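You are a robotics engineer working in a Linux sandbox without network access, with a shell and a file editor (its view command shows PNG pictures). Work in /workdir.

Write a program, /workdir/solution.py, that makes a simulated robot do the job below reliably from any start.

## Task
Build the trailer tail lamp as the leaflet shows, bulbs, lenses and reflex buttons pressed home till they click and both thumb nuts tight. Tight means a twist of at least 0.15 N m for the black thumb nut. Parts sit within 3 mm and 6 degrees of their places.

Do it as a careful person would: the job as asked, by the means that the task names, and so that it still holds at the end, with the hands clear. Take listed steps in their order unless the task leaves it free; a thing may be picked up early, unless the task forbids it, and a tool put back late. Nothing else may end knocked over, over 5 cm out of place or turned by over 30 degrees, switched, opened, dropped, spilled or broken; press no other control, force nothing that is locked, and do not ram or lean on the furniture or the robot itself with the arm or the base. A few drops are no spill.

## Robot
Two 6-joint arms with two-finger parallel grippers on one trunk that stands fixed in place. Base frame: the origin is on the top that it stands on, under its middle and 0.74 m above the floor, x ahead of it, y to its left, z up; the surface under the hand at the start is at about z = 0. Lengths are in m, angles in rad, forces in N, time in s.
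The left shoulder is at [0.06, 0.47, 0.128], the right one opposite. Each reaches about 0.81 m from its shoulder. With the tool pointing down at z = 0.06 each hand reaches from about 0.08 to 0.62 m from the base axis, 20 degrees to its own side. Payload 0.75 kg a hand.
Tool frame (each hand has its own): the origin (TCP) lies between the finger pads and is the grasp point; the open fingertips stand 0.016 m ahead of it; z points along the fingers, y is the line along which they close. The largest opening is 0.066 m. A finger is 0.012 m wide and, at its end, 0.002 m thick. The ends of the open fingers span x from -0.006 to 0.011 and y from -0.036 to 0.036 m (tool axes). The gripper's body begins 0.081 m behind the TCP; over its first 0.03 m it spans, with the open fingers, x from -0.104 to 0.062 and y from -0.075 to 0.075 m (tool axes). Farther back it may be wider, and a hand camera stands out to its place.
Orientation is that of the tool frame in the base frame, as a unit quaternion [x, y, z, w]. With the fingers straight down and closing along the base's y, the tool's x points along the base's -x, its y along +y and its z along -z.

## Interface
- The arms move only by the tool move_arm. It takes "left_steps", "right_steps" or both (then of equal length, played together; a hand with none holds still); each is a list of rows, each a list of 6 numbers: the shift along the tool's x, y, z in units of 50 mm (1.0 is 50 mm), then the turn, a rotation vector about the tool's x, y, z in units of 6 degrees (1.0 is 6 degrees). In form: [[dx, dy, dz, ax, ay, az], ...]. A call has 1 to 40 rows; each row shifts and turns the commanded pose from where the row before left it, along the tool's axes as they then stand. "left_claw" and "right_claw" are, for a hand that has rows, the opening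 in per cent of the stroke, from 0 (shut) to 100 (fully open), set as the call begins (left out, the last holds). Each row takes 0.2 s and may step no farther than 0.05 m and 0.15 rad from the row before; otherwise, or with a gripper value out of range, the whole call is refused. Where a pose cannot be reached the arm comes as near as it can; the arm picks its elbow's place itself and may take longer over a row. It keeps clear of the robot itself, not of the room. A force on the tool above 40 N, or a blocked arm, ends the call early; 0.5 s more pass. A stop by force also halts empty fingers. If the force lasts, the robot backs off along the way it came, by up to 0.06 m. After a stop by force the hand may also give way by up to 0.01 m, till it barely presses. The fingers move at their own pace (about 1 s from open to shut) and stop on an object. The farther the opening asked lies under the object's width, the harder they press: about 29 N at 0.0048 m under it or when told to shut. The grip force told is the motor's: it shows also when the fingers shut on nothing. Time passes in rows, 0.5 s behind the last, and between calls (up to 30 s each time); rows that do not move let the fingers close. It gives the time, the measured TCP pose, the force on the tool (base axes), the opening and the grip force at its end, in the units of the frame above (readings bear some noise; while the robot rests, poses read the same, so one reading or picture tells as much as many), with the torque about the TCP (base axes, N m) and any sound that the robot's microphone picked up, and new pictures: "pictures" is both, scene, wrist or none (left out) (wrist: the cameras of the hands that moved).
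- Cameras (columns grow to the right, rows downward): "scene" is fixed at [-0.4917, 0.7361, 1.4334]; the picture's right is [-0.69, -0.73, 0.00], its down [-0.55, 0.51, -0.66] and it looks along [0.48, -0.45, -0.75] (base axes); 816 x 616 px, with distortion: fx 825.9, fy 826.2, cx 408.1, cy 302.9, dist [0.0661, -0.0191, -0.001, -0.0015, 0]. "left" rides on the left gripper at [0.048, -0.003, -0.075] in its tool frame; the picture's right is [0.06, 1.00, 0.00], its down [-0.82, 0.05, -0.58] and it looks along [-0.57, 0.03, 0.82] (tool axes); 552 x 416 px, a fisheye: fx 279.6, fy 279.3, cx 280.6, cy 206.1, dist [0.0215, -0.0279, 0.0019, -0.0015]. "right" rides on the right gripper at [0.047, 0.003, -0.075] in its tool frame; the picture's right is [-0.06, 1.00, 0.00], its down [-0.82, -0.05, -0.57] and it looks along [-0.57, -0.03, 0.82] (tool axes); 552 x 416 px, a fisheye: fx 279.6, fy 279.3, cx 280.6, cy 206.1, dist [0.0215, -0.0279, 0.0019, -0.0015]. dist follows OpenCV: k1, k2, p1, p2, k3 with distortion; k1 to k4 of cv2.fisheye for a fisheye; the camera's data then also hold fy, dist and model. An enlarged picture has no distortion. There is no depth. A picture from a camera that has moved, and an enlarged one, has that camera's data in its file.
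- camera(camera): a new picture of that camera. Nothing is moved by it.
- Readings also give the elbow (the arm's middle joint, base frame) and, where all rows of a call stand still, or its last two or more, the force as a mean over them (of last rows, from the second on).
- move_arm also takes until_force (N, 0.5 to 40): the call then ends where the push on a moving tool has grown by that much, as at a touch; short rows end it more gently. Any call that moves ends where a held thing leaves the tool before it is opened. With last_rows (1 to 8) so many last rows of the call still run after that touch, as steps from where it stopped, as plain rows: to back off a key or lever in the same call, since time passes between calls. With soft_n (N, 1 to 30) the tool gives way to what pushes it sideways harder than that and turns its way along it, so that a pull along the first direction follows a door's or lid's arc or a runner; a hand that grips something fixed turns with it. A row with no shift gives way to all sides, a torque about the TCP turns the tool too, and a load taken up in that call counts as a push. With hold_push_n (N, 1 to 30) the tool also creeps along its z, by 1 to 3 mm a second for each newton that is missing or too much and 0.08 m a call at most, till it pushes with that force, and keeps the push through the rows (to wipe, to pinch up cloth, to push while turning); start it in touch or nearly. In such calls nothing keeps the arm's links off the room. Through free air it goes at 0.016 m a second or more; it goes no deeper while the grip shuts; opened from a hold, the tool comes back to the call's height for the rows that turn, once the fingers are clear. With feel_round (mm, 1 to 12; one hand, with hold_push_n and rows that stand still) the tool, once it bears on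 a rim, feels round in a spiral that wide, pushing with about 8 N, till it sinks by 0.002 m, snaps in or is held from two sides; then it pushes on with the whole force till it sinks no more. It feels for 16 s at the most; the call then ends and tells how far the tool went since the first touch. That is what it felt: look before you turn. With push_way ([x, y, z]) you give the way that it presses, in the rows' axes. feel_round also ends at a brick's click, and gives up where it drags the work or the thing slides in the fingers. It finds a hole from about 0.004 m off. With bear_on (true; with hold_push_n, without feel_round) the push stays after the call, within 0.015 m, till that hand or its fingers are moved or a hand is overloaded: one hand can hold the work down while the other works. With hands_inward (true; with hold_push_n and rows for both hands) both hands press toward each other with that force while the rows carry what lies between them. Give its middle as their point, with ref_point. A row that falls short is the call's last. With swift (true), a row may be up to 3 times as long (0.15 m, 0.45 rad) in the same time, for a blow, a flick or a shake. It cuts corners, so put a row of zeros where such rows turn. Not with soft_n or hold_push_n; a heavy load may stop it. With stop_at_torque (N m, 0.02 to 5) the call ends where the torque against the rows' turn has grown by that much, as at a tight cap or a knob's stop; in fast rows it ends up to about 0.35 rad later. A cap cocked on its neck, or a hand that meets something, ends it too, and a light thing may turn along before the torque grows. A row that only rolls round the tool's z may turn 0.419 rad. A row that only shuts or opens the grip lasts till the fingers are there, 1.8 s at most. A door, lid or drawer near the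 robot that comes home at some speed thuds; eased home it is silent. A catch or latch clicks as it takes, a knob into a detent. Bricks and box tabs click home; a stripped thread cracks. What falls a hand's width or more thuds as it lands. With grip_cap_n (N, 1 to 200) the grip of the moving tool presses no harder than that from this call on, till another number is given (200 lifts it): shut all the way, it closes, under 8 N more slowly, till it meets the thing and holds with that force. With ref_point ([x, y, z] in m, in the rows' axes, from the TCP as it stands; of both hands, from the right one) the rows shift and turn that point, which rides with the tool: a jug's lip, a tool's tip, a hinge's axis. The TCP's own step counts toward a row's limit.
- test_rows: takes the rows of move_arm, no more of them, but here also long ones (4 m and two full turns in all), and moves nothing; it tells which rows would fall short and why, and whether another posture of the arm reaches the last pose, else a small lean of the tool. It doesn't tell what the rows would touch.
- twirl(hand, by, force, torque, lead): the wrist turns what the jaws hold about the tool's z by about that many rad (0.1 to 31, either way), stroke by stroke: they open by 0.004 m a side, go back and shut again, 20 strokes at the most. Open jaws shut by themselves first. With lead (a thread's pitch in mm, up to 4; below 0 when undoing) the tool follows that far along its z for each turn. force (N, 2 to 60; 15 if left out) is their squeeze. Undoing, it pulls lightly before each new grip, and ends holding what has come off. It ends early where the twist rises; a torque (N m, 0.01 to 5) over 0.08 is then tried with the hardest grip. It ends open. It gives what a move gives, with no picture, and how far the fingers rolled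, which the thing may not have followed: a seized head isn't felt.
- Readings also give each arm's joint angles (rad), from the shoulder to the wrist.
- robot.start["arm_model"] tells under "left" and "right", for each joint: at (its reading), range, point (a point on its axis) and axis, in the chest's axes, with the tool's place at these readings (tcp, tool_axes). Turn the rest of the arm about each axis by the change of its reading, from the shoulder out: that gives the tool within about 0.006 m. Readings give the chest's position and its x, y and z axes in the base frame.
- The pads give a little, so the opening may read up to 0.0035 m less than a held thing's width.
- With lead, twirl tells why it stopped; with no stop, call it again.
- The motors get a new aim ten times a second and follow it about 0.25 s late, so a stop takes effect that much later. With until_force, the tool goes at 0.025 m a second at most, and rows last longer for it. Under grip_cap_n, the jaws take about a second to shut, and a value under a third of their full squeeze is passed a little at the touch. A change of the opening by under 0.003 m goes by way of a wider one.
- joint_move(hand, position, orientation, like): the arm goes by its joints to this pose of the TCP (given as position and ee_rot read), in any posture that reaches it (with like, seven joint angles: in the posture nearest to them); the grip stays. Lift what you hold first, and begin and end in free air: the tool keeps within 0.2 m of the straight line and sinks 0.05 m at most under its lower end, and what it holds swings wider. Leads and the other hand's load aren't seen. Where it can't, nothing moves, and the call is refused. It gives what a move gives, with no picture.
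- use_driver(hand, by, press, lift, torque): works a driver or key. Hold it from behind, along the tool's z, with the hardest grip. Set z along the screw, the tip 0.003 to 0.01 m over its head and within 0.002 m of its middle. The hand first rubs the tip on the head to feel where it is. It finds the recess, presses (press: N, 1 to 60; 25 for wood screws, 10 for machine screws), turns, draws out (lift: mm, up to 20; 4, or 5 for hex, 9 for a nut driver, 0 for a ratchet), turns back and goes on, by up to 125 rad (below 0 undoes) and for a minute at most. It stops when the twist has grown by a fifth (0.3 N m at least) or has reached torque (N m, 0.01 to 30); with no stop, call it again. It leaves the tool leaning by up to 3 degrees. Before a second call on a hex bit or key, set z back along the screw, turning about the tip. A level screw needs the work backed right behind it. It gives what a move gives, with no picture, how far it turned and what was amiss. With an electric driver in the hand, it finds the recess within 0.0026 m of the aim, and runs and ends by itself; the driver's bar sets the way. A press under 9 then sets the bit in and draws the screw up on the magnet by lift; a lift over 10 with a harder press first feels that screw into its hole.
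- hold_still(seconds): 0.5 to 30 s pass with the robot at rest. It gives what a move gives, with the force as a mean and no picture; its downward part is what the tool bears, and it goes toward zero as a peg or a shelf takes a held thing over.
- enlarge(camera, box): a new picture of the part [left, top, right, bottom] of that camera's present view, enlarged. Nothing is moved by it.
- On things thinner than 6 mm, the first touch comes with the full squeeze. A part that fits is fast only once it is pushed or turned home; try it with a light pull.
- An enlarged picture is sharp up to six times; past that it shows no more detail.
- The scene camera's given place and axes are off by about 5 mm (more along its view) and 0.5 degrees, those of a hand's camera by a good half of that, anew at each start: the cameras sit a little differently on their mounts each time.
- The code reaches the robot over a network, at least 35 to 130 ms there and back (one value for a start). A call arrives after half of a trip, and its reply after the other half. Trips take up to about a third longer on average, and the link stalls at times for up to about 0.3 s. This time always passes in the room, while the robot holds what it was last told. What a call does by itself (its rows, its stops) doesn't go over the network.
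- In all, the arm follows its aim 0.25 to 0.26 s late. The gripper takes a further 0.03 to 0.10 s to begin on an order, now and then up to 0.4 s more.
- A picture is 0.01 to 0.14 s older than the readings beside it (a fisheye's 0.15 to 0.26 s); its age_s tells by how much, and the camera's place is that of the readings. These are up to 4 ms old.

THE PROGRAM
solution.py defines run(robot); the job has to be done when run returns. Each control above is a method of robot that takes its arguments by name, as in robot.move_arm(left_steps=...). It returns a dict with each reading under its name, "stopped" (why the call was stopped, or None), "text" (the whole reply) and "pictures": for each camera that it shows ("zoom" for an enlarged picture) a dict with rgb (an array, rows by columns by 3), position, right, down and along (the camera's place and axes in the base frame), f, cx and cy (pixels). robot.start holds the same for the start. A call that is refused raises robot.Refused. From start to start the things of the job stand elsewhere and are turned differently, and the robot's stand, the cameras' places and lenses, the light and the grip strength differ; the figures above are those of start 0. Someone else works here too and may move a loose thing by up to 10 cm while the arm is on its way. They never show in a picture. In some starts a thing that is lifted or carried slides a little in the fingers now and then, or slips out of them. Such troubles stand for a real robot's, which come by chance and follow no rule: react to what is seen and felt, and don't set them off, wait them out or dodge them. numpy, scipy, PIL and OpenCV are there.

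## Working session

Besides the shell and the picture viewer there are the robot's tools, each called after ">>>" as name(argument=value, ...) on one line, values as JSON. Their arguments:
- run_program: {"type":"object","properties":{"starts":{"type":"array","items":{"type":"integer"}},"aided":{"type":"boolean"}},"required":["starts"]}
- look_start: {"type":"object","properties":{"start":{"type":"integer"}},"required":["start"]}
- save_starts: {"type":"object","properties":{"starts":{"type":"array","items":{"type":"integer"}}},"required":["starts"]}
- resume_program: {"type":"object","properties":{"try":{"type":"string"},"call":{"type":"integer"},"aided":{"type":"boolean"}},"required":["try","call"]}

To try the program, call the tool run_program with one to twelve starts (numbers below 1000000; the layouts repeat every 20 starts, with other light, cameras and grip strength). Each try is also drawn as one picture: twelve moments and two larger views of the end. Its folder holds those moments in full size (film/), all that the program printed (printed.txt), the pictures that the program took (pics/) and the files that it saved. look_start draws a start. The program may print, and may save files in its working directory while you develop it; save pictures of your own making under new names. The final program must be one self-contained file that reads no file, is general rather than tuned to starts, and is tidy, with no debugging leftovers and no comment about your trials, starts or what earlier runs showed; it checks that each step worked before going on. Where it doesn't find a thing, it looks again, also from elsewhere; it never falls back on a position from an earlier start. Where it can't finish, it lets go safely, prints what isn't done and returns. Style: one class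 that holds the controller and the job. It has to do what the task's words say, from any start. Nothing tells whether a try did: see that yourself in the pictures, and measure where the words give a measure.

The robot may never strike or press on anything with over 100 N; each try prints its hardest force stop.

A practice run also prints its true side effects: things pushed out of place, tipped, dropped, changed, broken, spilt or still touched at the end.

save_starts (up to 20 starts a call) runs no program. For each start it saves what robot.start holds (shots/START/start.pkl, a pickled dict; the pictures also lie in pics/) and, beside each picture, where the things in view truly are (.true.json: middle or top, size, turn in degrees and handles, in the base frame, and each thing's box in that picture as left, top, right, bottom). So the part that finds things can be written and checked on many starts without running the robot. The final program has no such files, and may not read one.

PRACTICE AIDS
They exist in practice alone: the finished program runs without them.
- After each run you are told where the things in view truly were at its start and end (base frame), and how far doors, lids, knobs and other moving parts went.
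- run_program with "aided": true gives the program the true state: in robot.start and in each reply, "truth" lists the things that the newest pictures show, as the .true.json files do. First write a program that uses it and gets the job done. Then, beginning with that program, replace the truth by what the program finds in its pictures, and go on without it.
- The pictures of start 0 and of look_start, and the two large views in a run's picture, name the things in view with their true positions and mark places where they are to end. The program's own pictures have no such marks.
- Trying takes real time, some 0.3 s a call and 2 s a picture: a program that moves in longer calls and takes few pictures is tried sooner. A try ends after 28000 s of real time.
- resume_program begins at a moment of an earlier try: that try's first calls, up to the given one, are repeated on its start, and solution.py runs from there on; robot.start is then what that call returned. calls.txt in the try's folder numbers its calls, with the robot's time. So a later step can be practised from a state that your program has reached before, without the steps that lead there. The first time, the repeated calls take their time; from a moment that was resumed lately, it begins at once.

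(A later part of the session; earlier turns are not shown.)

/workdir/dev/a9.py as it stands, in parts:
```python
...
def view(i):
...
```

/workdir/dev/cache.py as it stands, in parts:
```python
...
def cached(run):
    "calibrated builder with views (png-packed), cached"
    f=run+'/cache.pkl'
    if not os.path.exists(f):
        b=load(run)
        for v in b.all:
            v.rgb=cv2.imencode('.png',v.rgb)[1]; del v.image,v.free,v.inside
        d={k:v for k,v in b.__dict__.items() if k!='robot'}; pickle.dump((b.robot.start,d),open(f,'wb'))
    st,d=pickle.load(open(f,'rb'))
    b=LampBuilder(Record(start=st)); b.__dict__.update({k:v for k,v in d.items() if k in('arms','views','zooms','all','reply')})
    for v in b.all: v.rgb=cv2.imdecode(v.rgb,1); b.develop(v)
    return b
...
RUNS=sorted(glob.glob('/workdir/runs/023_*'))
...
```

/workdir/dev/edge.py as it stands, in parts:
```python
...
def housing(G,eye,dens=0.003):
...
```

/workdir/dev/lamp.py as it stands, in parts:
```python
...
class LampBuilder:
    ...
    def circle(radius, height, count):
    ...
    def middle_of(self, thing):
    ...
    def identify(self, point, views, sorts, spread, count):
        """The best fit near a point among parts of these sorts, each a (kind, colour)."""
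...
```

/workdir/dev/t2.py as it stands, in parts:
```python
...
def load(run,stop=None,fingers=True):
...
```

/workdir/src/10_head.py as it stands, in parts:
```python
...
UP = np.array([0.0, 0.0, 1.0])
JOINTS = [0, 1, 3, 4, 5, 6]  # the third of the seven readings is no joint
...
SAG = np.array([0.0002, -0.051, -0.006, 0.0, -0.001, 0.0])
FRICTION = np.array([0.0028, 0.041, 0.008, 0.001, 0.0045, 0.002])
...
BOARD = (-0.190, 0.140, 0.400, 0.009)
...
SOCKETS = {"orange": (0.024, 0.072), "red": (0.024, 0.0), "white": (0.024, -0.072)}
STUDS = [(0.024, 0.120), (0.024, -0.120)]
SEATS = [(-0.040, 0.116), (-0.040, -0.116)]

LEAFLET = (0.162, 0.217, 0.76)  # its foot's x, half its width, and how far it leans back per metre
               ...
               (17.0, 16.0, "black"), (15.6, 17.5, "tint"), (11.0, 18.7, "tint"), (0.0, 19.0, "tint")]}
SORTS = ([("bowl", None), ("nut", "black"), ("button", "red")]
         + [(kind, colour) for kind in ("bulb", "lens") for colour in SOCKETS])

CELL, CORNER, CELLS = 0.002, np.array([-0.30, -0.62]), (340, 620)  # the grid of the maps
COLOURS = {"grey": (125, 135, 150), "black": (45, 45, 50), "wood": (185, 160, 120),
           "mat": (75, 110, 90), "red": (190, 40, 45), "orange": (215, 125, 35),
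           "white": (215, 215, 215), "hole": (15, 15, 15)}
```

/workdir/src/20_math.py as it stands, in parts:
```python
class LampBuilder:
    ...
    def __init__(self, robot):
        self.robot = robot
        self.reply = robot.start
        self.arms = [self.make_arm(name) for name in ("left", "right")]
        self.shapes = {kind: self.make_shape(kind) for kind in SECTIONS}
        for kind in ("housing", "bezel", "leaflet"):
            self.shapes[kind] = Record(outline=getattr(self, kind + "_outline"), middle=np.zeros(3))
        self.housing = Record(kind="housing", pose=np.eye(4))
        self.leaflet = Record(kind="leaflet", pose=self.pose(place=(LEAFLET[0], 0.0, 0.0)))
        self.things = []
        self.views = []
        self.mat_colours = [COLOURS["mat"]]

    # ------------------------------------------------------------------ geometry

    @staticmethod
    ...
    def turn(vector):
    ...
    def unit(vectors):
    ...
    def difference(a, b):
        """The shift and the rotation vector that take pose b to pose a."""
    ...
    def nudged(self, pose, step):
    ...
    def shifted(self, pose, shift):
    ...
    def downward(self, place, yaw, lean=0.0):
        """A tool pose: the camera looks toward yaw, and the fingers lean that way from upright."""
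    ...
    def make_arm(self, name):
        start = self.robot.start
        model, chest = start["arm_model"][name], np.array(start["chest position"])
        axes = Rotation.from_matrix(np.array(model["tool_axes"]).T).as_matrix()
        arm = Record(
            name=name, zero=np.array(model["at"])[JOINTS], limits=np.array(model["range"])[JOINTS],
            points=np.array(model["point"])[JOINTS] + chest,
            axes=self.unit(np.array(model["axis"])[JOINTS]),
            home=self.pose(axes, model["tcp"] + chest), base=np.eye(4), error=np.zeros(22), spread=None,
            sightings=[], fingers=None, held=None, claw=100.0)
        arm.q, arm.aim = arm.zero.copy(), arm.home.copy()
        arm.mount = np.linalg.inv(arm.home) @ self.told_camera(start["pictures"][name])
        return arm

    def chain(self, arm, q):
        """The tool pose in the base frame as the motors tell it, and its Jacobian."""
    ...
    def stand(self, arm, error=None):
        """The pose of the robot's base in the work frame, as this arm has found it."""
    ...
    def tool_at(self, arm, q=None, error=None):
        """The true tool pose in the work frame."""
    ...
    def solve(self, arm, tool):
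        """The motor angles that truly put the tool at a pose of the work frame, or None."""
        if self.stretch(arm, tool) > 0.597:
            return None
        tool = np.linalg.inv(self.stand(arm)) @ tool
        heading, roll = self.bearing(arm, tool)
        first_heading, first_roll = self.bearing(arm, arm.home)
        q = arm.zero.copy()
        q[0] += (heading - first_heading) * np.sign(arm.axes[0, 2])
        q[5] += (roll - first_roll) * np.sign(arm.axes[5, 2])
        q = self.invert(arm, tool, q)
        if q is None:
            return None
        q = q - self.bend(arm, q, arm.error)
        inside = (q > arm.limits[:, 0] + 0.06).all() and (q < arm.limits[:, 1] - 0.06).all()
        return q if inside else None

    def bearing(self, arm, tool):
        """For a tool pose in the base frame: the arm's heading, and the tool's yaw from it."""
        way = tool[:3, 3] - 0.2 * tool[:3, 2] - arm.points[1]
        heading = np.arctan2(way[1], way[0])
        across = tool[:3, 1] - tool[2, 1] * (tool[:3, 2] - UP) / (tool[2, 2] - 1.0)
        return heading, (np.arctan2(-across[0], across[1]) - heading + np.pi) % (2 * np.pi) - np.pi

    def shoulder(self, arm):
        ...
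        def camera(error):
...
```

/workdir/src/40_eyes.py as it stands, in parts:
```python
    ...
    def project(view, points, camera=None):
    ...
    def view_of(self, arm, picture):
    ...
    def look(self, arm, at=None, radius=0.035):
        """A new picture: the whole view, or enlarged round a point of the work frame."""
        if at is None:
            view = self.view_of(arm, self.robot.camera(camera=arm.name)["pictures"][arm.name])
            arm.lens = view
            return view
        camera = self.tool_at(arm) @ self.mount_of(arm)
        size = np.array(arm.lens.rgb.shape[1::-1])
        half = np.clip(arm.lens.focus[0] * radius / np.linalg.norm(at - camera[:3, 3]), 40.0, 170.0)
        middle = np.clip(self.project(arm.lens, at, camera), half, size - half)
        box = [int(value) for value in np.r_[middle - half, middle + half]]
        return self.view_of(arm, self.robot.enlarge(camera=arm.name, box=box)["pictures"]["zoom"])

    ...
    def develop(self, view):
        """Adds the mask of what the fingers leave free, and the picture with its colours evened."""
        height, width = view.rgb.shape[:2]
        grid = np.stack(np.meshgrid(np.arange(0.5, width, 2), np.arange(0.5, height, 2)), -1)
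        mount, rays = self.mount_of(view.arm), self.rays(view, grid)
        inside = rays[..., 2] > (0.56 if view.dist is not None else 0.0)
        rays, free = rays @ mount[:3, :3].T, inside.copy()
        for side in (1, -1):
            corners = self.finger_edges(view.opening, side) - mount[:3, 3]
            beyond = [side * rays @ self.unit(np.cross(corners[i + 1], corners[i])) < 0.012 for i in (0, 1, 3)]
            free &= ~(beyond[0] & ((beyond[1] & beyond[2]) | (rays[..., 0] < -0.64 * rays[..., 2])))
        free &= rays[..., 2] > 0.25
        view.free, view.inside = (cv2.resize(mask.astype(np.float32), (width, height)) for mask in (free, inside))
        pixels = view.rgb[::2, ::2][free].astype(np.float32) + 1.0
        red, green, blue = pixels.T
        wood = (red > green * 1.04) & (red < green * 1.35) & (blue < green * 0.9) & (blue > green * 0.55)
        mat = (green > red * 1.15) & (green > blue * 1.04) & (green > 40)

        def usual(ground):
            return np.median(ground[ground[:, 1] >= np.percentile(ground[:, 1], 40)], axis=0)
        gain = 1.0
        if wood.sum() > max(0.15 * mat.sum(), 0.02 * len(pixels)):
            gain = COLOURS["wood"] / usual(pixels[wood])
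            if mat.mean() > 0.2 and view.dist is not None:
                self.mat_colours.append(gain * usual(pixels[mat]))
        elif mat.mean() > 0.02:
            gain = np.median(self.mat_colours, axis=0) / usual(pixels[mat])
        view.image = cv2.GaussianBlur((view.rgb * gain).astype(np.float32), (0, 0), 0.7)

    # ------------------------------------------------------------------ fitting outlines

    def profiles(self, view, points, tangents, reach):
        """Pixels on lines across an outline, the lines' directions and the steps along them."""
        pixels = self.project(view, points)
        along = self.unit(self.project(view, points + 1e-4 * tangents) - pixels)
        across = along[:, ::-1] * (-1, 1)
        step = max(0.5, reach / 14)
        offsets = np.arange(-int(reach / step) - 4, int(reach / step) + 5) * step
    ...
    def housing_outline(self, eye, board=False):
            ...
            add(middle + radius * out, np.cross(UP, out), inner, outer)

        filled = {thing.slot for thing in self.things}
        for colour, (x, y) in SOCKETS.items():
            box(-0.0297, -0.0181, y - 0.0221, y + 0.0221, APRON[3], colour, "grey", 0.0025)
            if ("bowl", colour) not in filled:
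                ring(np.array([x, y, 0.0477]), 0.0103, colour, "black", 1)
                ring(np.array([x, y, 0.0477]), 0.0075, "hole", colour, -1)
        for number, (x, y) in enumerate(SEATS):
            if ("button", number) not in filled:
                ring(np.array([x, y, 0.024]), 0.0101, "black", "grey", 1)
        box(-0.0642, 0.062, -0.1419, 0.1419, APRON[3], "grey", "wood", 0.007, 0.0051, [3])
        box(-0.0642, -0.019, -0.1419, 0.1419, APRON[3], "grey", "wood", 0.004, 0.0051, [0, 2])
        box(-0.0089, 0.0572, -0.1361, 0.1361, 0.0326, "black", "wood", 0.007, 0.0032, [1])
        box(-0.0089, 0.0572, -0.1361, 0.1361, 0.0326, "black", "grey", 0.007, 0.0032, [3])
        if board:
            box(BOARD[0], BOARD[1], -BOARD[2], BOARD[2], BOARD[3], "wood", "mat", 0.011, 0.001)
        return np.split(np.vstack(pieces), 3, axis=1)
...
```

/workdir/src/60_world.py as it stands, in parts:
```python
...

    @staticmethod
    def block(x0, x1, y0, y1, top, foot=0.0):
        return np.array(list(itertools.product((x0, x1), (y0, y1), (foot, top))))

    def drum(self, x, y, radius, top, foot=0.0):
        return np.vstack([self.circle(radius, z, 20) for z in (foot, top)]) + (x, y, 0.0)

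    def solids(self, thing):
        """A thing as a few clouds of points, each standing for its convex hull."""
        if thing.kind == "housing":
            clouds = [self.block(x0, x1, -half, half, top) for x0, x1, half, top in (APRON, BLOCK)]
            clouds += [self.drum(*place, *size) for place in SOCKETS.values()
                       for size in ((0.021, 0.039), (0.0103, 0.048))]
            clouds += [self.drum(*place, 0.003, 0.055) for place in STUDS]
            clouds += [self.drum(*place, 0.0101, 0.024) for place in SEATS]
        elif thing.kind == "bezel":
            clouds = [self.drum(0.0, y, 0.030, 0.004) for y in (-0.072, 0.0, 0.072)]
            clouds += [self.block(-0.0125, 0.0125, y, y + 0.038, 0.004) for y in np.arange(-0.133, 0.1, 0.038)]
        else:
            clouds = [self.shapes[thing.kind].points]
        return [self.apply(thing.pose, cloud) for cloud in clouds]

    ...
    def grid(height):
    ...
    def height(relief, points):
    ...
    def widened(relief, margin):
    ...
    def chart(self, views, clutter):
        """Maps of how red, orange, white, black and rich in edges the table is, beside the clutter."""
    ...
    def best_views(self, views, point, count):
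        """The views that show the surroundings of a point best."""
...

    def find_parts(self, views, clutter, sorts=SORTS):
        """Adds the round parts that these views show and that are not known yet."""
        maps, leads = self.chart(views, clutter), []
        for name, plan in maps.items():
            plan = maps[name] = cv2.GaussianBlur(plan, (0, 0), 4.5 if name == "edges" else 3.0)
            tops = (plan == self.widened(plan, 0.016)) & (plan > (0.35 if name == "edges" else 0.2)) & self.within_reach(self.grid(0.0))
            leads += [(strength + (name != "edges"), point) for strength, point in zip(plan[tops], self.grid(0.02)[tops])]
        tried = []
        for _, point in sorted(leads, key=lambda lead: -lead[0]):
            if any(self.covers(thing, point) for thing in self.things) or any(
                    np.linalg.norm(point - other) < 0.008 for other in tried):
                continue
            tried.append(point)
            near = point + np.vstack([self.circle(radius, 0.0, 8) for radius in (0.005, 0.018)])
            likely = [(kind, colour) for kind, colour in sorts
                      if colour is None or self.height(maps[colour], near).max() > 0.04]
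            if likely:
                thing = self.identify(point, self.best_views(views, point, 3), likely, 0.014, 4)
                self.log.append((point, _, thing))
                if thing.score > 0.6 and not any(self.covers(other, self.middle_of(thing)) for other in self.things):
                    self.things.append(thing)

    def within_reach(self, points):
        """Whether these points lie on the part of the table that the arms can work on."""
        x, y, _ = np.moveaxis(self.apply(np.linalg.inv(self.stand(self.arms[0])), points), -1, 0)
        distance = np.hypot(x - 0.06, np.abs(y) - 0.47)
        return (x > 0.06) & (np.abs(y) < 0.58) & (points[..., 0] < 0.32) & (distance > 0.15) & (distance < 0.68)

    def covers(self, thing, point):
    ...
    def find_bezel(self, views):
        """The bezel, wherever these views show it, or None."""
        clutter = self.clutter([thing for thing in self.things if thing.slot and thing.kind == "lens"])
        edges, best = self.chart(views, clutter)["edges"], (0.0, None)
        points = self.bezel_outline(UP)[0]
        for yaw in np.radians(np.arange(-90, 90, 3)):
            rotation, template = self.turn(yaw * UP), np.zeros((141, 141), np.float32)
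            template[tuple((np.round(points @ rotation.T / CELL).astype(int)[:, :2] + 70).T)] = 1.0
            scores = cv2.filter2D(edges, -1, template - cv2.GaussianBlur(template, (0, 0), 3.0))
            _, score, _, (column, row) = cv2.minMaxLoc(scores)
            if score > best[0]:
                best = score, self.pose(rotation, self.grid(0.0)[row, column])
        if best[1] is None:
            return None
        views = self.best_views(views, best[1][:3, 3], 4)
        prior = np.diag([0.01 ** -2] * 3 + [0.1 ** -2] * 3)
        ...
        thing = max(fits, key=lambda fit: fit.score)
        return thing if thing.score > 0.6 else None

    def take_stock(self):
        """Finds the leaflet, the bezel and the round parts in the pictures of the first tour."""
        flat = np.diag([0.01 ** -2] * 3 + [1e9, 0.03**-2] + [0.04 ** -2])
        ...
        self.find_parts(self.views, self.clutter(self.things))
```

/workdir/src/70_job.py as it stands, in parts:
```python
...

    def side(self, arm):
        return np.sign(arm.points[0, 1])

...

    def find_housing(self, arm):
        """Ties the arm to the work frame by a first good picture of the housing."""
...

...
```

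```bash
cd /workdir; cp -r src /tmp/src_old; python3 - <<'E'
import re
def sub(f,a,b,n=1):
    s=open(f).read(); assert s.count(a)>=1,(f,a); open(f,'w').write(s.replace(a,b) if n==0 else s.replace(a,b,n))
h='src/10_head.py'
sub(h,'''STUDS = [(0.024, 0.120), (0.024, -0.120)]
SEATS = [(-0.040, 0.116), (-0.040, -0.116)]
''','''STUDS = {"left": (0.024, 0.120), "right": (0.024, -0.120)}
SEATS = {"left": (-0.040, 0.116), "right": (-0.040, -0.116)}

# The leaflet's steps in their order. Each kind of part is held across its width, at the height
# "hold" over its foot. Its foot passes the first narrow place at "entry" and comes to rest at "home".
STEPS = {
    "bowl": Record(places=SOCKETS, width=0.036, hold=0.0155, entry=0.0477, home=0.0330, clicks=False),
    "bulb": Record(places=SOCKETS, width=0.019, hold=0.0280, entry=0.0477, home=0.0334, clicks=True),
    "lens": Record(places=SOCKETS, width=0.048, hold=0.0230, entry=0.0530, home=0.0335, clicks=True),
    "bezel": Record(places={"middle": (0.024, 0.0)}, width=0.060, hold=0.0035, entry=0.0765, home=0.0372,
                    clicks=False),
    "nut": Record(places=STUDS, width=0.0256, hold=0.0095, entry=0.0550, home=0.0466, clicks=False),
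    "button": Record(places=SEATS, width=0.034, hold=0.0120, entry=0.0240, home=0.0185, clicks=True)}
''')
sub(h,'''SORTS = ([("bowl", None), ("nut", "black"), ("button", "red")]
         + [(kind, colour) for kind in ("bulb", "lens") for colour in SOCKETS])
''','''SORTS = {("bowl", None): 3, ("nut", "black"): 2, ("button", "red"): 2,
         **{(kind, colour): 1 for kind in ("bulb", "lens") for colour in SOCKETS}}

# The hand in the tool frame, in mm: a finger's sections as (z, x from, x to, y from, y to) beyond
# half the opening, and the boxes of the hand's body as (x from, x to, half width, z from, z to).
FINGER = [(16, -2, 9, 0, 2), (-20, -15, 19, 3, 19), (-50, -26, 30, 6, 28), (-75, -20, 22, 8, 28)]
BODY = [(-34, 24, 78, -100, -75), (40, 62, 12, -92, -74), (-110, -65, 27, -135, -96), (-119, -110, 27, -125, -110)]
''')
m='src/20_math.py'
sub(m,'''        self.mat_colours = [COLOURS["mat"]]
''','''        self.mat_colours = [COLOURS["mat"]]
        self.sounds = []
        self.whereabouts = {}
''')
sub(m,'''            sightings=[], fingers=None, held=None, claw=100.0)''','''            sightings=[], held=None, grip=None, gain=1.0, parked=False, synced=False)''')
sub(m,'''        heading, roll = self.bearing(arm, tool)
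        first_heading, first_roll = self.bearing(arm, arm.home)''','''        heading, roll = self.bearing(tool, arm.points[1])
        first_heading, first_roll = self.bearing(arm.home, arm.points[1])''')
sub(m,'''    def bearing(self, arm, tool):
        """For a tool pose in the base frame: the arm's heading, and the tool's yaw from it."""
        way = tool[:3, 3] - 0.2 * tool[:3, 2] - arm.points[1]
        heading = np.arctan2(way[1], way[0])
        across = tool[:3, 1] - tool[2, 1] * (tool[:3, 2] - UP) / (tool[2, 2] - 1.0)
        return heading, (np.arctan2(-across[0], across[1]) - heading + np.pi) % (2 * np.pi) - np.pi
''','''    @staticmethod
    def bearing(tools, shoulder):
        """For tool poses: the heading of the arm, and the tool's yaw from that."""
        way = tools[..., :3, 3] - 0.2 * tools[..., :3, 2] - shoulder
        heading = np.arctan2(way[..., 1], way[..., 0])
        across = tools[..., :3, 1] - tools[..., 2:3, 1] * (tools[..., :3, 2] - UP) / (tools[..., 2:3, 2] - 1.0)
        return heading, (np.arctan2(-across[..., 0], across[..., 1]) - heading + np.pi) % (2 * np.pi) - np.pi
''')
e='src/40_eyes.py'
sub(e,'for number, (x, y) in enumerate(SEATS):\n            if ("button", number) not in filled:','for side, (x, y) in SEATS.items():\n            if ("button", side) not in filled:')
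sub(e,'''        gain = 1.0
        if wood.sum() > max(0.15 * mat.sum(), 0.02 * len(pixels)):
            gain = COLOURS["wood"] / usual(pixels[wood])
            if mat.mean() > 0.2 and view.dist is not None:
                self.mat_colours.append(gain * usual(pixels[mat]))
        elif mat.mean() > 0.02:
            gain = np.median(self.mat_colours, axis=0) / usual(pixels[mat])
        view.image = cv2.GaussianBlur((view.rgb * gain).astype(np.float32), (0, 0), 0.7)''','''        if wood.sum() > max(0.15 * mat.sum(), 0.02 * len(pixels)):
            view.arm.gain = COLOURS["wood"] / usual(pixels[wood])
            if mat.mean() > 0.2 and view.dist is not None:
                self.mat_colours.append(view.arm.gain * usual(pixels[mat]))
        elif mat.mean() > 0.02:
            view.arm.gain = np.median(self.mat_colours, axis=0) / usual(pixels[mat])
        view.image = cv2.GaussianBlur((view.rgb * view.arm.gain).astype(np.float32), (0, 0), 0.7)

    def blank_out(self, view, things):
        """Takes what these things cover out of the view's free part."""
        covered = np.zeros(view.free.shape, np.uint8)
        for cloud in (cloud for thing in things for cloud in self.solids(thing)):
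            cloud = cloud + 0.002 * self.unit(cloud - cloud.mean(axis=0))
            if ((cloud - view.camera[:3, 3]) @ view.camera[:3, 2]).min() > 0.01:
                cv2.fillConvexPoly(covered, cv2.convexHull(np.round(self.project(view, cloud)).astype(np.int32)), 1)
        view.free = view.free * (1 - covered)''')
sub(e,'self.view_of(arm, self.robot.camera(camera=arm.name)["pictures"][arm.name])','self.view_of(arm, self.call("camera", camera=arm.name)["pictures"][arm.name])')
sub(e,'self.robot.enlarge(camera=arm.name, box=box)','self.call("enlarge", camera=arm.name, box=box)')
w='src/60_world.py'
sub(w,'for place in STUDS]','for place in STUDS.values()]'); sub(w,'for place in SEATS]','for place in SEATS.values()]')
E
cat > src/30_motion.py <<'E'

    # ------------------------------------------------------------------ motion

    def call(self, control, **arguments):
        """Calls one of the robot's controls and takes in its readings and sounds."""
        reply = getattr(self.robot, control)(**arguments)
        if reply.get("heard"):
            self.sounds.append(str(reply["heard"]))
        if "left_joint angles" in reply:
            self.read(reply)
        return reply

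    def read(self, reply):
        self.reply = reply
        for arm in self.arms:
            q = np.array(reply[arm.name + "_joint angles"])[JOINTS]
            tool, jacobian = self.chain(arm, q)
            slope, miss = jacobian[:3], reply[arm.name + "_position"] - tool[:3, 3]
            arm.q = q + slope.T @ np.linalg.solve(slope @ slope.T + 0.01 * np.eye(3), miss)

    def opening(self, arm):
        return self.reply[arm.name + "_opening"]

    def play(self, arm, aims, gap=None, **options):
        """Sends the arm through aims in the base frame, a row each, with the fingers set to a gap.

        Tells whether it ran to the end.
        """
        rows, arm.parked = [], False
        for aim in aims:
            step = np.linalg.inv(arm.aim) @ aim
            shift, spin = step[:3, 3].round(4), Rotation.from_matrix(step[:3, :3]).as_rotvec().round(4)
            rows.append([float(value) for value in np.r_[shift / 0.05, np.degrees(spin) / 6.0]])
            arm.aim = arm.aim @ self.pose(self.turn(spin), shift)  # the robot counts in 0.1 mm
        if gap is not None:
            options[arm.name + "_claw"] = float(min(100.0, 100.0 * gap / OPEN))
        for first in range(0, len(rows), 40):
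            options[arm.name + "_steps"] = rows[first:first + 40]
            reply = self.call("move_arm", pictures="none", **options)
            if reply["stopped"] or "out of reach" in reply["text"]:
                arm.aim, arm.synced = self.chain(arm, arm.q)[0], False
                return False
        return True

    def set_fingers(self, arm, gap, rows=4):
        return self.play(arm, [arm.aim] * rows, gap)

    def sync(self, arm):
        """Makes the pose that the arm aims at a known one, by a move to where it already is."""
        place, rotation = self.reply[arm.name + "_position"], self.reply[arm.name + "_ee_rot"]
        try:
            self.call("joint_move", hand=arm.name, position=place, orientation=rotation)
        except self.robot.Refused:
            return
        arm.aim, arm.synced = self.pose(Rotation.from_quat(rotation).as_matrix(), place), True

    def line(self, start, end, pace):
        """Poses along a straight way, at most pace apart."""
        step = self.difference(end, start)
        count = int(max(np.linalg.norm(step[:3]) / pace, np.linalg.norm(step[3:]) / 0.13)) + 1
        return [self.nudged(start, step * (i + 1) / count) for i in range(count)]

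    def arc(self, arm, start, end, pace):
        """Poses along a way round the arm's shoulder, on which the wrist does not wind up."""
        def polar(tool):
            way = tool[:3, 3] - arm.points[1]
            heading, roll = self.bearing(tool, arm.points[1])
            lean = self.turn(-heading * UP) @ tool[:3, :3] @ self.downward(UP, roll)[:3, :3].T
            return np.r_[np.hypot(*way[:2]), np.arctan2(way[1], way[0]), way[2], heading, roll,
                         Rotation.from_matrix(lean).as_rotvec()]

        def tool_from(p):
            place = arm.points[1] + (p[0] * np.cos(p[1]), p[0] * np.sin(p[1]), p[2])
            return self.pose(self.turn(p[3] * UP) @ self.turn(p[5:]) @ self.downward(UP, p[4])[:3, :3], place)

        first = polar(start)
        change = polar(end) - first
        length = np.linalg.norm((change[0], change[1] * max(first[0], first[0] + change[0]), change[2]))
        angle = abs(change[3] + change[4]) + np.linalg.norm(change[5:]) + 0.5 * abs(change[3])
        count = int(max(length / pace, angle / 0.135)) + 1
        return [tool_from(first + change * (i + 1) / count) for i in range(count)]

    def lead(self, arm, q, way=0.0):
        """How far the joints' aims must run ahead of angles that they come to along a way (-1 to 1)."""
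        lead = SAG + FRICTION * way
        lead[1] *= -self.chain(arm, q)[1][2, 1]
        return lead

    def swing(self, arm, tools, gap=None, pace=0.04):
        """A coarse move through free air by way of these tool poses."""
        aims = [arm.aim]
        for tool in tools:
            q = self.solve(arm, self.reachable(arm, tool))
            if q is None:
                return False
            aims += self.arc(arm, aims[-1], self.chain(arm, q + self.lead(arm, q))[0], pace)
        return self.play(arm, aims[1:] + aims[-1:], gap)

    def glide(self, arm, tool, pace=0.008, gap=None):
        """A straight move, each joint led by as much as its friction and its load hold it back."""
        goal = self.solve(arm, tool)
        if goal is None:
            return False
        lead = self.lead(arm, goal, np.clip((goal - arm.q) / (0.0006, 0.003, 0.002, 0.004, 0.002, 0.004), -1, 1))
        aims = self.line(self.chain(arm, arm.q + lead)[0], self.chain(arm, goal + lead)[0], pace)
        return self.play(arm, self.line(arm.aim, aims[0], 0.04) + aims[1:], gap)

    def side(self, arm):
        return np.sign(arm.points[0, 1])

    def other(self, arm):
        return self.arms[arm is self.arms[0]]

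    def reachable(self, arm, tool, limit=0.588):
        """The pose, drawn toward the arm's shoulder as far as it takes to be in reach."""
        inward = self.unit((self.shoulder(arm) - tool[:3, 3]) * (1, 1, 0))
        for _ in range(150):
            if self.stretch(arm, tool) <= limit:
                break
            tool = self.shifted(tool, 0.002 * inward)
        return tool

    def climb(self, tool):
        """The poses from a tool pose up to the height of travel and clear of the leaflet."""
        rise = max(TRAVEL - tool[2, 3], 0.0)
        poses = [self.shifted(tool, up * UP) for up in np.linspace(0.0, rise, int(np.ceil(rise / 0.035)) + 1)]
        return poses + [self.shifted(poses[-1], (0.15 - tool[0, 3], 0.0, 0.0))] * int(tool[0, 3] > 0.15)

    def travel(self, arm, tool, gap=None):
        """Moves up, across and down to a pose, once the other arm is out of the way."""
        if not self.other(arm).parked:
            self.park(self.other(arm))
        if not arm.synced:
            self.swing(arm, self.climb(self.tool_at(arm)))
            self.sync(arm)
        return self.swing(arm, self.climb(self.tool_at(arm))[1:] + self.climb(tool)[::-1], gap)

    def park(self, arm):
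        rest = self.stand(arm) @ self.downward((0.28, 0.50 * self.side(arm), 0.2), 0.0)
        self.swing(arm, self.climb(self.tool_at(arm))[1:] + [rest])
        self.sync(arm)
        arm.parked = True
E
sed -i 's/^FRICTION = .*/&\nOPEN, TRAVEL = 0.066, 0.14  # the widest gap of the fingers, and the height at which the hands travel/' src/10_head.py
python3 - <<'E'
def sub(f,a,b):
    s=open(f).read(); assert s.count(a)==1,(f,a); open(f,'w').write(s.replace(a,b))
w='/workdir/src/60_world.py'
s=open(w).read()
i=s.index('    def find_parts(self'); j=s.index('    def within_reach')
s=s[:i]+'''    def find_parts(self, views, clutter):
        """Adds the round parts that these views plainly show, and returns the doubtful places."""
        maps, leads, doubtful = self.chart(views, clutter), [], []
        for name, plan in maps.items():
            plan = maps[name] = cv2.GaussianBlur(plan, (0, 0), 4.5 if name == "edges" else 3.0)
            tops = (plan == self.widened(plan, 0.016)) & (plan > (0.35 if name == "edges" else 0.2))
            tops &= self.within_reach(self.grid(0.0))
            leads += zip(plan[tops] + (name != "edges"), self.grid(0.02)[tops])
        for _, point in sorted(leads, key=lambda lead: -lead[0])[:40]:
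            if any(self.covers(thing, point) for thing in self.things) or any(
                    np.linalg.norm(point - other) < 0.008 for other, _ in doubtful):
                continue
            near = point + np.vstack([self.circle(radius, 0.0, 8) for radius in (0.005, 0.018)])
            likely = [(kind, colour) for kind, colour in SORTS
                      if colour is None or self.height(maps[colour], near).max() > 0.04]
            thing = self.identify(point, self.best_views(views, point, 3), likely, 0.014, 4)
            if thing.score < 0.5:
                doubtful.append((point, thing))
            elif not any(self.covers(other, self.middle_of(thing)) for other in self.things):
                self.things.append(thing)
        return sorted((thing for _, thing in doubtful), key=lambda thing: -thing.score)

'''+s[j:]
s=s[:s.index('\n    def take_stock')]
s=s.replace('return thing if thing.score > 0.6 else None','return thing if thing.score > 0.5 else None')
open(w,'w').write(s)
E
cat > src/65_plan.py <<'E'

    # ------------------------------------------------------------------ planning

    @staticmethod
    def hand_points(gap):
        """Points on the hand in the tool frame, and the room that each wants below it."""
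        fingers = np.array(FINGER[::-1], float)
        points = []
        for z in (16, 12, 7, 1, -6, -14, -22, -31, -40, -50, -62):
            x0, x1, y0, y1 = (np.interp(z, fingers[:, 0], column) for column in fingers.T[1:])
            points += itertools.product(np.linspace(x0, x1, 3), np.outer((1, -1), (y0 + 500 * gap, y1 + 500 * gap)).flat, [z])
        for x0, x1, half, z0, z1 in BODY:
            points += itertools.product((x0, x1), np.linspace(-half, half, half // 8 + 2), (z0, z1))
            points += itertools.product([(x0 + x1) / 2], np.linspace(-half, half, half // 8 + 2), [z1])
        points = np.array(points) / 1000.0
        return points, 0.0005 + 0.07 * (0.016 - points[:, 2])

    def gap_for(self, kind):
        return min(STEPS[kind].width + (0.009 if kind == "bulb" else 0.012), OPEN)

    def grips(self, kind):
        """Tool poses in a part's frame: a row for each slant and depth, a column for each bearing."""
        bearings = np.radians((90, 270) if kind == "bezel" else np.arange(0, 360, 10))
        spins = np.array([self.pose(self.turn(bearing * UP)) for bearing in bearings])
        slants, depths = np.array(list(itertools.product(np.radians(np.arange(-180, 180, 5)), (0.011, 0.0135)))).T
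        rows = np.array([self.downward(STEPS[kind].hold * UP, 0.0, slant) @ self.pose(place=(-0.002, 0.0, -depth))
                         for slant, depth in zip(slants, depths)])
        return spins @ rows[:, None], (slants / 0.7) ** 2 + 4.0 * (depths > 0.012)

    def obstacles(self, things):
        """The relief widened by three margins, each with the cost of coming within it."""
        relief = self.relief(things)
        return [(self.widened(relief, margin), cost) for margin, cost in ((0.002, np.inf), (0.004, 3.0), (0.008, 1.0))]

    def options(self, arm, kind, tools, obstacles, steepest=1.0):
        """For each row of tool poses: the cost of the best one, and that pose."""
        lean = np.arccos(np.clip(-tools[..., 2, 2], -1.0, 1.0))
        costs = np.full(lean.shape, np.inf)
        some = (lean < steepest) & (np.abs(tools[..., 2, 1]) < 0.5)
        wrist = tools[some][:, :3, 3] - 0.2 * tools[some][:, :3, 2] - self.shoulder(arm)
        stretch = np.linalg.norm(wrist + 0.03 * UP, axis=1)
        heading, roll = self.bearing(tools[some], self.shoulder(arm))
        slope = np.arcsin(self.unit(wrist)[:, 2]) - np.arccos(np.minimum(np.linalg.norm(wrist, axis=1) / 0.606, 1.0))
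        forearm = np.c_[np.cos(slope) * np.cos(heading), np.cos(slope) * np.sin(heading), np.sin(slope)]
        pitch = np.arccos(np.clip((forearm * tools[some][:, :3, 2]).sum(axis=1), -1.0, 1.0))
        cost = ((lean[some] / (0.45 * steepest)) ** 2 + (tools[some][:, 2, 1] / 0.2) ** 2 + (roll / 1.3) ** 2
                + (np.maximum(stretch - 0.56, 0.0) / 0.016) ** 2)
        cost[(stretch > 0.592) | (stretch < 0.22) | (np.abs(roll) > 2.6) | (pitch < 0.5) | (pitch > 1.85)] = np.inf
        costs[some] = cost
        some = np.isfinite(costs)
        points, room = self.hand_points(self.gap_for(kind))
        points = points @ tools[some][:, :3, :3].transpose(0, 2, 1) + tools[some][:, None, :3, 3]
        costs[some] += np.max([np.where((points[..., 2] - room < self.height(relief, points)).any(axis=1), cost, 0.0)
                               for relief, cost in obstacles], axis=0)
        return costs.min(axis=1), tools[np.arange(len(tools)), costs.argmin(axis=1)]

    def best_move(self, kind, start, end, before, after, steepest=1.0):
        """The cheapest way for one arm to take a part from one pose to another."""
        grips, slanting = self.grips(kind)
        best = Record(cost=np.inf)
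        for arm in self.arms:
            putting, puts = self.options(arm, kind, end @ grips, after, steepest)
            rows = np.isfinite(putting)
            picking, picks = self.options(arm, kind, start @ grips[rows], before)
            costs = picking + (putting + slanting)[rows]
            for row in np.argsort(costs)[:6]:
                if costs[row] < best.cost and all(self.solve(arm, tool) is not None for tool in (picks[row], puts[rows][row])):
                    best = Record(cost=costs[row], arm=arm, pick=picks[row], put=puts[rows][row], end=end, slot=None)
        return best

    def seat(self, slot):
        """The pose in which a part is home in its slot, a (kind, name)."""
        step = STEPS[slot[0]]
        return self.housing.pose @ self.pose(place=(*step.places[slot[1]], step.home))

    def others(self, thing, slot=None):
        """All things but this one and those that its slot holds already."""
        return [other for other in self.things if other is not thing and not (
            slot and other.slot and STEPS[other.kind].places[other.slot[1]] == STEPS[slot[0]].places[slot[1]])]

    def direct_move(self, thing, slot):
        move = self.best_move(thing.kind, thing.pose, self.seat(slot), self.obstacles(self.others(thing)),
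                              self.obstacles(self.others(thing, slot)), 0.42)
        move.thing, move.slot = thing, slot
        return move

    def free_spots(self, thing):
        """Places on the table that are level and clear enough to set a part down on."""
        relief, radius = self.relief(self.others(thing)), self.shapes[thing.kind].section[:, 0].max()
        level = (self.widened(relief, radius + 0.016) + self.widened(-relief, radius + 0.016) < 0.001) & (relief < 0.012)
        spots = self.grid(relief)
        good = level & self.within_reach(spots) & (spots[..., 0] < BOARD[1]) & (np.abs(spots[..., 1]) < 0.42)
        chosen = []
        for spot in spots[::4, ::4][good[::4, ::4]]:
            if not chosen or np.linalg.norm(np.array(chosen) - spot, axis=1).min() > 0.028:
                chosen.append(spot)
        return chosen

    def resting_poses(self, thing, upright):
        """Poses in which a part can be set down: on its foot, or else on its side."""
        if upright:
            return [self.pose(place=spot) for spot in self.free_spots(thing)]
        shape, poses = self.shapes[thing.kind], []
        for spot, bearing in itertools.product(self.free_spots(thing)[::4], np.radians(np.arange(0, 360, 45))):
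            rotation = self.turn(bearing * UP) @ self.turn((0.0, np.pi / 2, 0.0))
            poses.append(self.pose(rotation, spot + shape.section[:, 0].max() * UP - rotation @ shape.middle))
        return poses

    def relay_move(self, thing, slot):
        """A move to a place on the table from which the part is better taken to its slot."""
        kind, obstacles = thing.kind, self.obstacles(self.others(thing))
        grips, slanting = self.grips(kind)
        fitting = self.obstacles(self.others(thing, slot))
        picking = [self.options(arm, kind, thing.pose @ grips, obstacles)[0] + slanting for arm in self.arms]
        seating = [self.options(arm, kind, self.seat(slot) @ grips, fitting, 0.42)[0] + slanting for arm in self.arms]
        halfway = [np.where(np.abs(np.arccos(-grips[:, 0, 2, 2]) - 0.75) < 0.1, slanting, np.inf)] * 2

        def cheapest(costs, pose):
            best = np.inf
            for arm, cost in zip(self.arms, costs):
                rows = np.argsort(cost)[:10]
                rows = rows[np.isfinite(cost[rows])]
                if len(rows):
                    best = min(best, (self.options(arm, kind, pose @ grips[rows], obstacles)[0] + cost[rows]).min())
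            return best

        for upright in (True, False):
            ranked = []
            for pose in self.resting_poses(thing, upright):
                there = cheapest(picking, pose)
                if np.isfinite(there):
                    onward = cheapest(seating if upright else halfway, pose)
                    if upright and thing.pose[2, 2] < 0.98:
                        onward = min(onward, 20.0 + 10.0 * np.linalg.norm(pose[:2, 3]))
                    ranked.append((there + onward, pose))
            for cost, pose in sorted(ranked, key=lambda entry: entry[0])[:5]:
                move = self.best_move(kind, thing.pose, pose, obstacles, obstacles)
                if np.isfinite(cost + move.cost):
                    move.cost, move.thing = cost + 5.0, thing
                    return move
        return Record(cost=np.inf)

    def plan(self, thing, slot):
        """The next move for a part: straight to its slot, or to the table for a better grip."""
        move = self.direct_move(thing, slot)
        if move.cost > 10.0 and thing.kind != "bezel":
            move = min(move, self.relay_move(thing, slot), key=lambda move: move.cost)
        return move if np.isfinite(move.cost) else None
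E
cat > dev/p1.py <<'E'
from f1 import *
# planner on the close-up fits of the cached runs
out=pickle.load(open('dev/fits.pkl','rb'))
for r in RUNS:
    if len(sys.argv)>1 and not any(r.endswith(a) for a in sys.argv[1:]): continue
    b=cached(r); b.zooms=b.all=b.views=None; b.things=[th for rr,t,th in out if rr==r]+[Record(kind='bezel',colour=None,slot=None,pose=b.pose(place=(-0.125,0,0.021)))]
    print(r,b.stand(b.arms[0])[:2,3])
    for kind,step in STEPS.items():
        slots=[(kind,k) for k in step.places]; n=0
        while slots:
            t0=time.time(); pairs=[(t,s) for t in b.things for s in slots if t.kind==kind and not t.slot and (kind not in('bulb','lens') or t.colour==s[1])]
            if n==0: t,s=min(pairs,key=lambda p:(min(b.direct_move(*p).cost,99),np.linalg.norm(p[0].pose[:2,3]-b.seat(p[1])[:2,3])))
            m=b.plan(t,s); n+=1
            if m is None or n>5: print('  NO PLAN',kind,s,t.pose[:3,3]*1000); slots.remove(s); t.slot=s; t.pose=b.seat(s); n=0; continue
            f=lambda T:'lean %2.0f roll %4.0f str %.3f'%(np.degrees(np.arccos(-T[2,2])),np.degrees(b.bearing(T,b.shoulder(m.arm))[1]),b.stretch(m.arm,T))
            if m.cost>6 or not m.slot or n>1: print('  %-6s %-6s %-5s %4.1f (%4.0f %4.0f t%2.0f) %s -> %s (%4.0f %4.0f t%2.0f) %s %.1fs'%(kind,s[1],m.arm.name,m.cost,*t.pose[:2,3]*1000,np.degrees(np.arccos(t.pose[2,2])),f(m.pick),'SEAT' if m.slot else 'spot',*m.end[:2,3]*1000,np.degrees(np.arccos(m.end[2,2])),f(m.put),time.time()-t0))
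            t.pose=m.end
            if m.slot: t.slot=s; slots.remove(s); n=0
E
python3 - <<'E'
s=open('/workdir/src/70_job.py').read()
i=s.index('    def side('); j=s.index('    def find_housing')
open('/workdir/src/70_job.py','w').write(s[:i]+s[j:])
s=open('/workdir/dev/cache.py').read()
s=s.replace("    for v in b.all: v.rgb=cv2.imdecode","    for a in b.arms: a.gain=1.0\n    for v in b.all: v.rgb=cv2.imdecode")
open('/workdir/dev/cache.py','w').write(s)
E
./mk.sh; timeout 560 python3 dev/p1.py
```

```text
/workdir/runs/023_start21 [-0.4   0.09]
  bowl   white  right  6.8 ( -97  212 t 0) lean 20 roll    5 str 0.580 -> SEAT (  24  -72 t 0) lean 20 roll   -0 str 0.425 0.2s
  bowl   red    left   6.2 ( 143  357 t27) lean  7 roll   20 str 0.561 -> spot (-252   84 t 0) lean 20 roll   -0 str 0.418 1.1s
  bowl   red    right  0.0 (-252   84 t 0) lean  0 roll    1 str 0.485 -> SEAT (  24    0 t 0) lean  0 roll    4 str 0.546 0.0s
  bulb   white  left  18.2 ( 144  135 t52) lean 33 roll   46 str 0.572 -> spot (-140  311 t90) lean  5 roll  -34 str 0.367 1.9s
  bulb   white  right 12.4 (-140  311 t90) lean 45 roll   21 str 0.555 -> spot (-300 -140 t 0) lean 45 roll   -0 str 0.398 1.7s
  bulb   white  right  0.0 (-300 -140 t 0) lean  0 roll   -0 str 0.270 -> SEAT (  24  -72 t 0) lean  0 roll   -0 str 0.502 0.1s
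  bulb   red    left   5.0 (  -4  303 t 0) lean  0 roll    3 str 0.436 -> spot (-252  116 t 0) lean  0 roll   -1 str 0.463 1.5s
  bulb   red    right  0.0 (-252  116 t 0) lean  0 roll    0 str 0.519 -> SEAT (  24    0 t 0) lean  0 roll    4 str 0.549 0.1s
  nut    left   right  7.7 ( 148 -266 t15) lean 12 roll   30 str 0.507 -> SEAT (  24  120 t 0) lean 20 roll   40 str 0.579 0.1s
/workdir/runs/023_start22 [-0.35  0.03]
  bulb   orange left  13.8 ( 147  394 t90) lean 15 roll   10 str 0.544 -> spot (-140  271 t90) lean 15 roll  -26 str 0.367 1.3s
  bulb   orange right 12.8 (-140  271 t90) lean 45 roll   16 str 0.555 -> spot (-220  -44 t 0) lean 45 roll   30 str 0.526 2.6s
  bulb   orange left   0.3 (-220  -44 t 0) lean  5 roll    2 str 0.549 -> SEAT (  24   72 t 0) lean  5 roll    4 str 0.542 0.1s
  bulb   white  left   5.7 ( 202  262 t 0) lean  5 roll  -56 str 0.556 -> spot (-292  -28 t 0) lean  5 roll   -1 str 0.528 1.4s
  bulb   white  right  0.0 (-292  -28 t 0) lean  0 roll    0 str 0.426 -> SEAT (  24  -72 t 0) lean  0 roll    1 str 0.507 0.1s
  nut    left   right  5.1 (  67 -171 t 1) lean  1 roll   14 str 0.460 -> spot (-292  -28 t 0) lean  0 roll    0 str 0.421 2.0s
  nut    left   left   0.1 (-292  -28 t 0) lean  0 roll   -1 str 0.542 -> SEAT (  24  120 t 0) lean  0 roll  -20 str 0.522 0.1s
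  button right  left   6.7 ( -16  316 t29) lean 19 roll  -71 str 0.359 -> spot (-292  -60 t 0) lean 10 roll   -1 str 0.538 1.4s
  button right  right  0.0 (-292  -60 t 0) lean  0 roll    0 str 0.391 -> SEAT ( -40 -116 t 0) lean  0 roll  -12 str 0.427 0.1s
/workdir/runs/023_start27 [-0.39  0.09]
  bowl   red    left   6.7 ( 146  273 t21) lean  6 roll   17 str 0.558 -> spot (-252   60 t 0) lean 25 roll    0 str 0.425 1.2s
  bowl   red    right  0.0 (-252   60 t 0) lean  0 roll    0 str 0.465 -> SEAT (  24    0 t 0) lean  0 roll    3 str 0.543 0.1s
  bowl   white  left   5.0 ( -64  340 t 0) lean  0 roll   -9 str 0.368 -> spot (-252   60 t 0) lean  0 roll    0 str 0.516 1.2s
  bowl   white  right  0.0 (-252   60 t 0) lean  0 roll    0 str 0.465 -> SEAT (  24  -72 t 0) lean  0 roll   -1 str 0.495 0.1s
  bulb   white  left   5.0 (  11  171 t 0) lean  0 roll   -0 str 0.536 -> spot (-252   60 t 0) lean  0 roll    0 str 0.519 3.1s
  bulb   white  right  0.0 (-252   60 t 0) lean  0 roll    0 str 0.468 -> SEAT (  24  -72 t 0) lean  0 roll   -1 str 0.498 0.1s
  bulb   red    left   5.0 (  14  392 t 0) lean  0 roll    3 str 0.408 -> spot (-252   60 t 0) lean  0 roll    0 str 0.519 1.5s
  bulb   red    right  0.0 (-252   60 t 0) lean  0 roll    0 str 0.468 -> SEAT (  24    0 t 0) lean  0 roll    3 str 0.547 0.1s
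  nut    left   right 11.2 (-191  -35 t60) lean 40 roll   92 str 0.351 -> SEAT (  24  120 t 0) lean 20 roll   39 str 0.577 3.4s
  button right  left   5.1 ( 169  350 t 0) lean  0 roll   -1 str 0.558 -> spot (-252   60 t 0) lean  0 roll    0 str 0.516 1.6s
  button right  right  0.0 (-252   60 t 0) lean  0 roll    0 str 0.464 -> SEAT ( -40 -116 t 0) lean  0 roll   -3 str 0.416 0.1s
/workdir/runs/023_start29 [-0.35 -0.02]
  bulb   orange right 16.0 ( 142  -86 t55) lean 20 roll  -44 str 0.554 -> spot (-297 -217 t90) lean 15 roll  -36 str 0.343 2.0s
  bulb   orange left  12.8 (-297 -217 t90) lean 50 roll  -58 str 0.552 -> spot (-236  180 t 0) lean 40 roll   -0 str 0.420 1.9s
  bulb   orange left   0.0 (-236  180 t 0) lean  0 roll   -0 str 0.302 -> SEAT (  24   72 t 0) lean  0 roll    1 str 0.515 0.1s
  lens   orange right  7.9 ( -60 -353 t 0) lean 20 roll   -4 str 0.220 -> SEAT (  24   72 t 0) lean 20 roll   -1 str 0.583 0.1s
  nut    left   right  5.1 (  47 -330 t 0) lean  0 roll   -5 str 0.385 -> spot (-260   44 t 0) lean  0 roll    3 str 0.540 1.8s
  nut    left   left   0.1 (-260   44 t 0) lean  0 roll   -3 str 0.423 -> SEAT (  24  120 t 0) lean  0 roll  -23 str 0.478 0.1s
  button right  left   6.9 ( -50  417 t 0) lean 20 roll  -96 str 0.251 -> SEAT ( -40 -116 t 0) lean 20 roll   30 str 0.568 0.1s
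/workdir/runs/023_start31 [-0.4   0.09]
  bowl   red    left   7.2 ( 142  303 t30) lean  4 roll   20 str 0.557 -> spot (-228  -60 t 0) lean 30 roll   -0 str 0.528 1.1s
  bowl   red    right  0.0 (-228  -60 t 0) lean  0 roll   -1 str 0.358 -> SEAT (  24    0 t 0) lean  0 roll    3 str 0.546 0.1s
  bowl   white  left   5.0 (-158  286 t 0) lean  0 roll   -4 str 0.346 -> spot (-252   84 t 0) lean  0 roll   -1 str 0.493 2.6s
  bowl   white  right  0.0 (-252   84 t 0) lean  0 roll    0 str 0.488 -> SEAT (  24  -72 t 0) lean  0 roll   -1 str 0.498 0.1s
  bulb   red    left   5.0 (  25  383 t 0) lean  0 roll   -3 str 0.423 -> spot (-252   84 t 0) lean  0 roll   -1 str 0.496 1.5s
  bulb   red    right  0.0 (-252   84 t 0) lean  0 roll    0 str 0.491 -> SEAT (  24    0 t 0) lean  0 roll    3 str 0.550 0.1s
  nut    left   right  7.4 ( -41 -180 t 1) lean 20 roll  -18 str 0.304 -> SEAT (  24  120 t 0) lean 20 roll   40 str 0.579 0.1s
  button right  left   5.8 (  27  254 t29) lean 14 roll   -2 str 0.543 -> spot (-252   84 t 0) lean 15 roll   -1 str 0.438 1.7s
  button right  right  0.0 (-252   84 t 0) lean  0 roll    0 str 0.487 -> SEAT ( -40 -116 t 0) lean  0 roll   -2 str 0.419 0.1s
/workdir/runs/023_start32 [-0.4   0.08]
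  bowl   red    left   6.3 (  27  407 t22) lean 12 roll  -69 str 0.395 -> spot (-252   84 t 0) lean 10 roll   -0 str 0.526 1.3s
  bowl   red    right  0.0 (-252   84 t 0) lean  0 roll    1 str 0.486 -> SEAT (  24    0 t 0) lean  0 roll    4 str 0.546 0.1s
  bulb   white  left   5.2 ( 151  275 t 0) lean  5 roll   -1 str 0.557 -> spot (-252   84 t 0) lean  5 roll   -0 str 0.475 1.6s
  bulb   white  right  0.0 (-252   84 t 0) lean  0 roll    1 str 0.489 -> SEAT (  24  -72 t 0) lean  0 roll   -0 str 0.502 0.1s
  nut    left   right  7.4 (   3 -299 t 1) lean 20 roll   21 str 0.300 -> SEAT (  24  120 t 0) lean 20 roll   40 str 0.579 0.1s
  button right  left   5.0 (  20  248 t 0) lean  0 roll   -9 str 0.485 -> spot (-252   84 t 0) lean  0 roll   -0 str 0.490 1.6s
  button right  right  0.0 (-252   84 t 0) lean  0 roll    1 str 0.485 -> SEAT ( -40 -116 t 0) lean  0 roll   -1 str 0.419 0.1s
/workdir/runs/023_start33 [-0.3  -0.01]
  nut    left   right  6.2 ( 117 -415 t 0) lean  0 roll   78 str 0.372 -> spot (-156   -4 t 0) lean  0 roll   -0 str 0.495 1.6s
  nut    left   left   0.1 (-156   -4 t 0) lean  0 roll   -0 str 0.480 -> SEAT (  24  120 t 0) lean  0 roll  -18 str 0.450 0.1s
  button right  left   6.4 ( -63  406 t29) lean 15 roll  105 str 0.213 -> SEAT ( -40 -116 t 0) lean 15 roll   34 str 0.571 0.1s
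/workdir/runs/023_start34 [-0.4   0.03]
  bowl   white  left   5.0 (-109  264 t 0) lean  0 roll   -5 str 0.355 -> spot (-252   36 t 0) lean  0 roll   -1 str 0.491 2.2s
  bowl   white  right  0.0 (-252   36 t 0) lean  0 roll    0 str 0.493 -> SEAT (  24  -72 t 0) lean  0 roll    5 str 0.532 0.1s
  bulb   orange left  16.1 ( 150  285 t90) lean  5 roll   31 str 0.554 -> spot (-140  271 t90) lean  5 roll  -39 str 0.336 1.5s
  bulb   orange right 14.1 (-140  271 t90) lean 45 roll   20 str 0.568 -> spot (-300  -60 t 0) lean 45 roll  -25 str 0.512 2.3s
  bulb   orange left   1.1 (-300  -60 t 0) lean 10 roll   -5 str 0.544 -> SEAT (  24   72 t 0) lean 10 roll   -0 str 0.552 0.0s
  nut    left   right 15.7 ( 146 -242 t92) lean 11 roll  -18 str 0.553 -> spot (-300 -164 t90) lean  5 roll    7 str 0.320 1.9s
  nut    left   right 12.5 (-300 -164 t90) lean 45 roll    5 str 0.436 -> spot (-156  228 t 0) lean 45 roll  -19 str 0.549 1.6s
  nut    left   left   0.1 (-156  228 t 0) lean  0 roll   -4 str 0.353 -> SEAT (  24  120 t 0) lean  0 roll  -23 str 0.553 0.1s
  button right  left   5.0 (-130  370 t 0) lean  0 roll    3 str 0.276 -> spot (-252   36 t 0) lean  0 roll   -1 str 0.490 1.7s
  button right  right  0.0 (-252   36 t 0) lean  0 roll    0 str 0.492 -> SEAT ( -40 -116 t 0) lean  0 roll   -7 str 0.454 0.1s
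```

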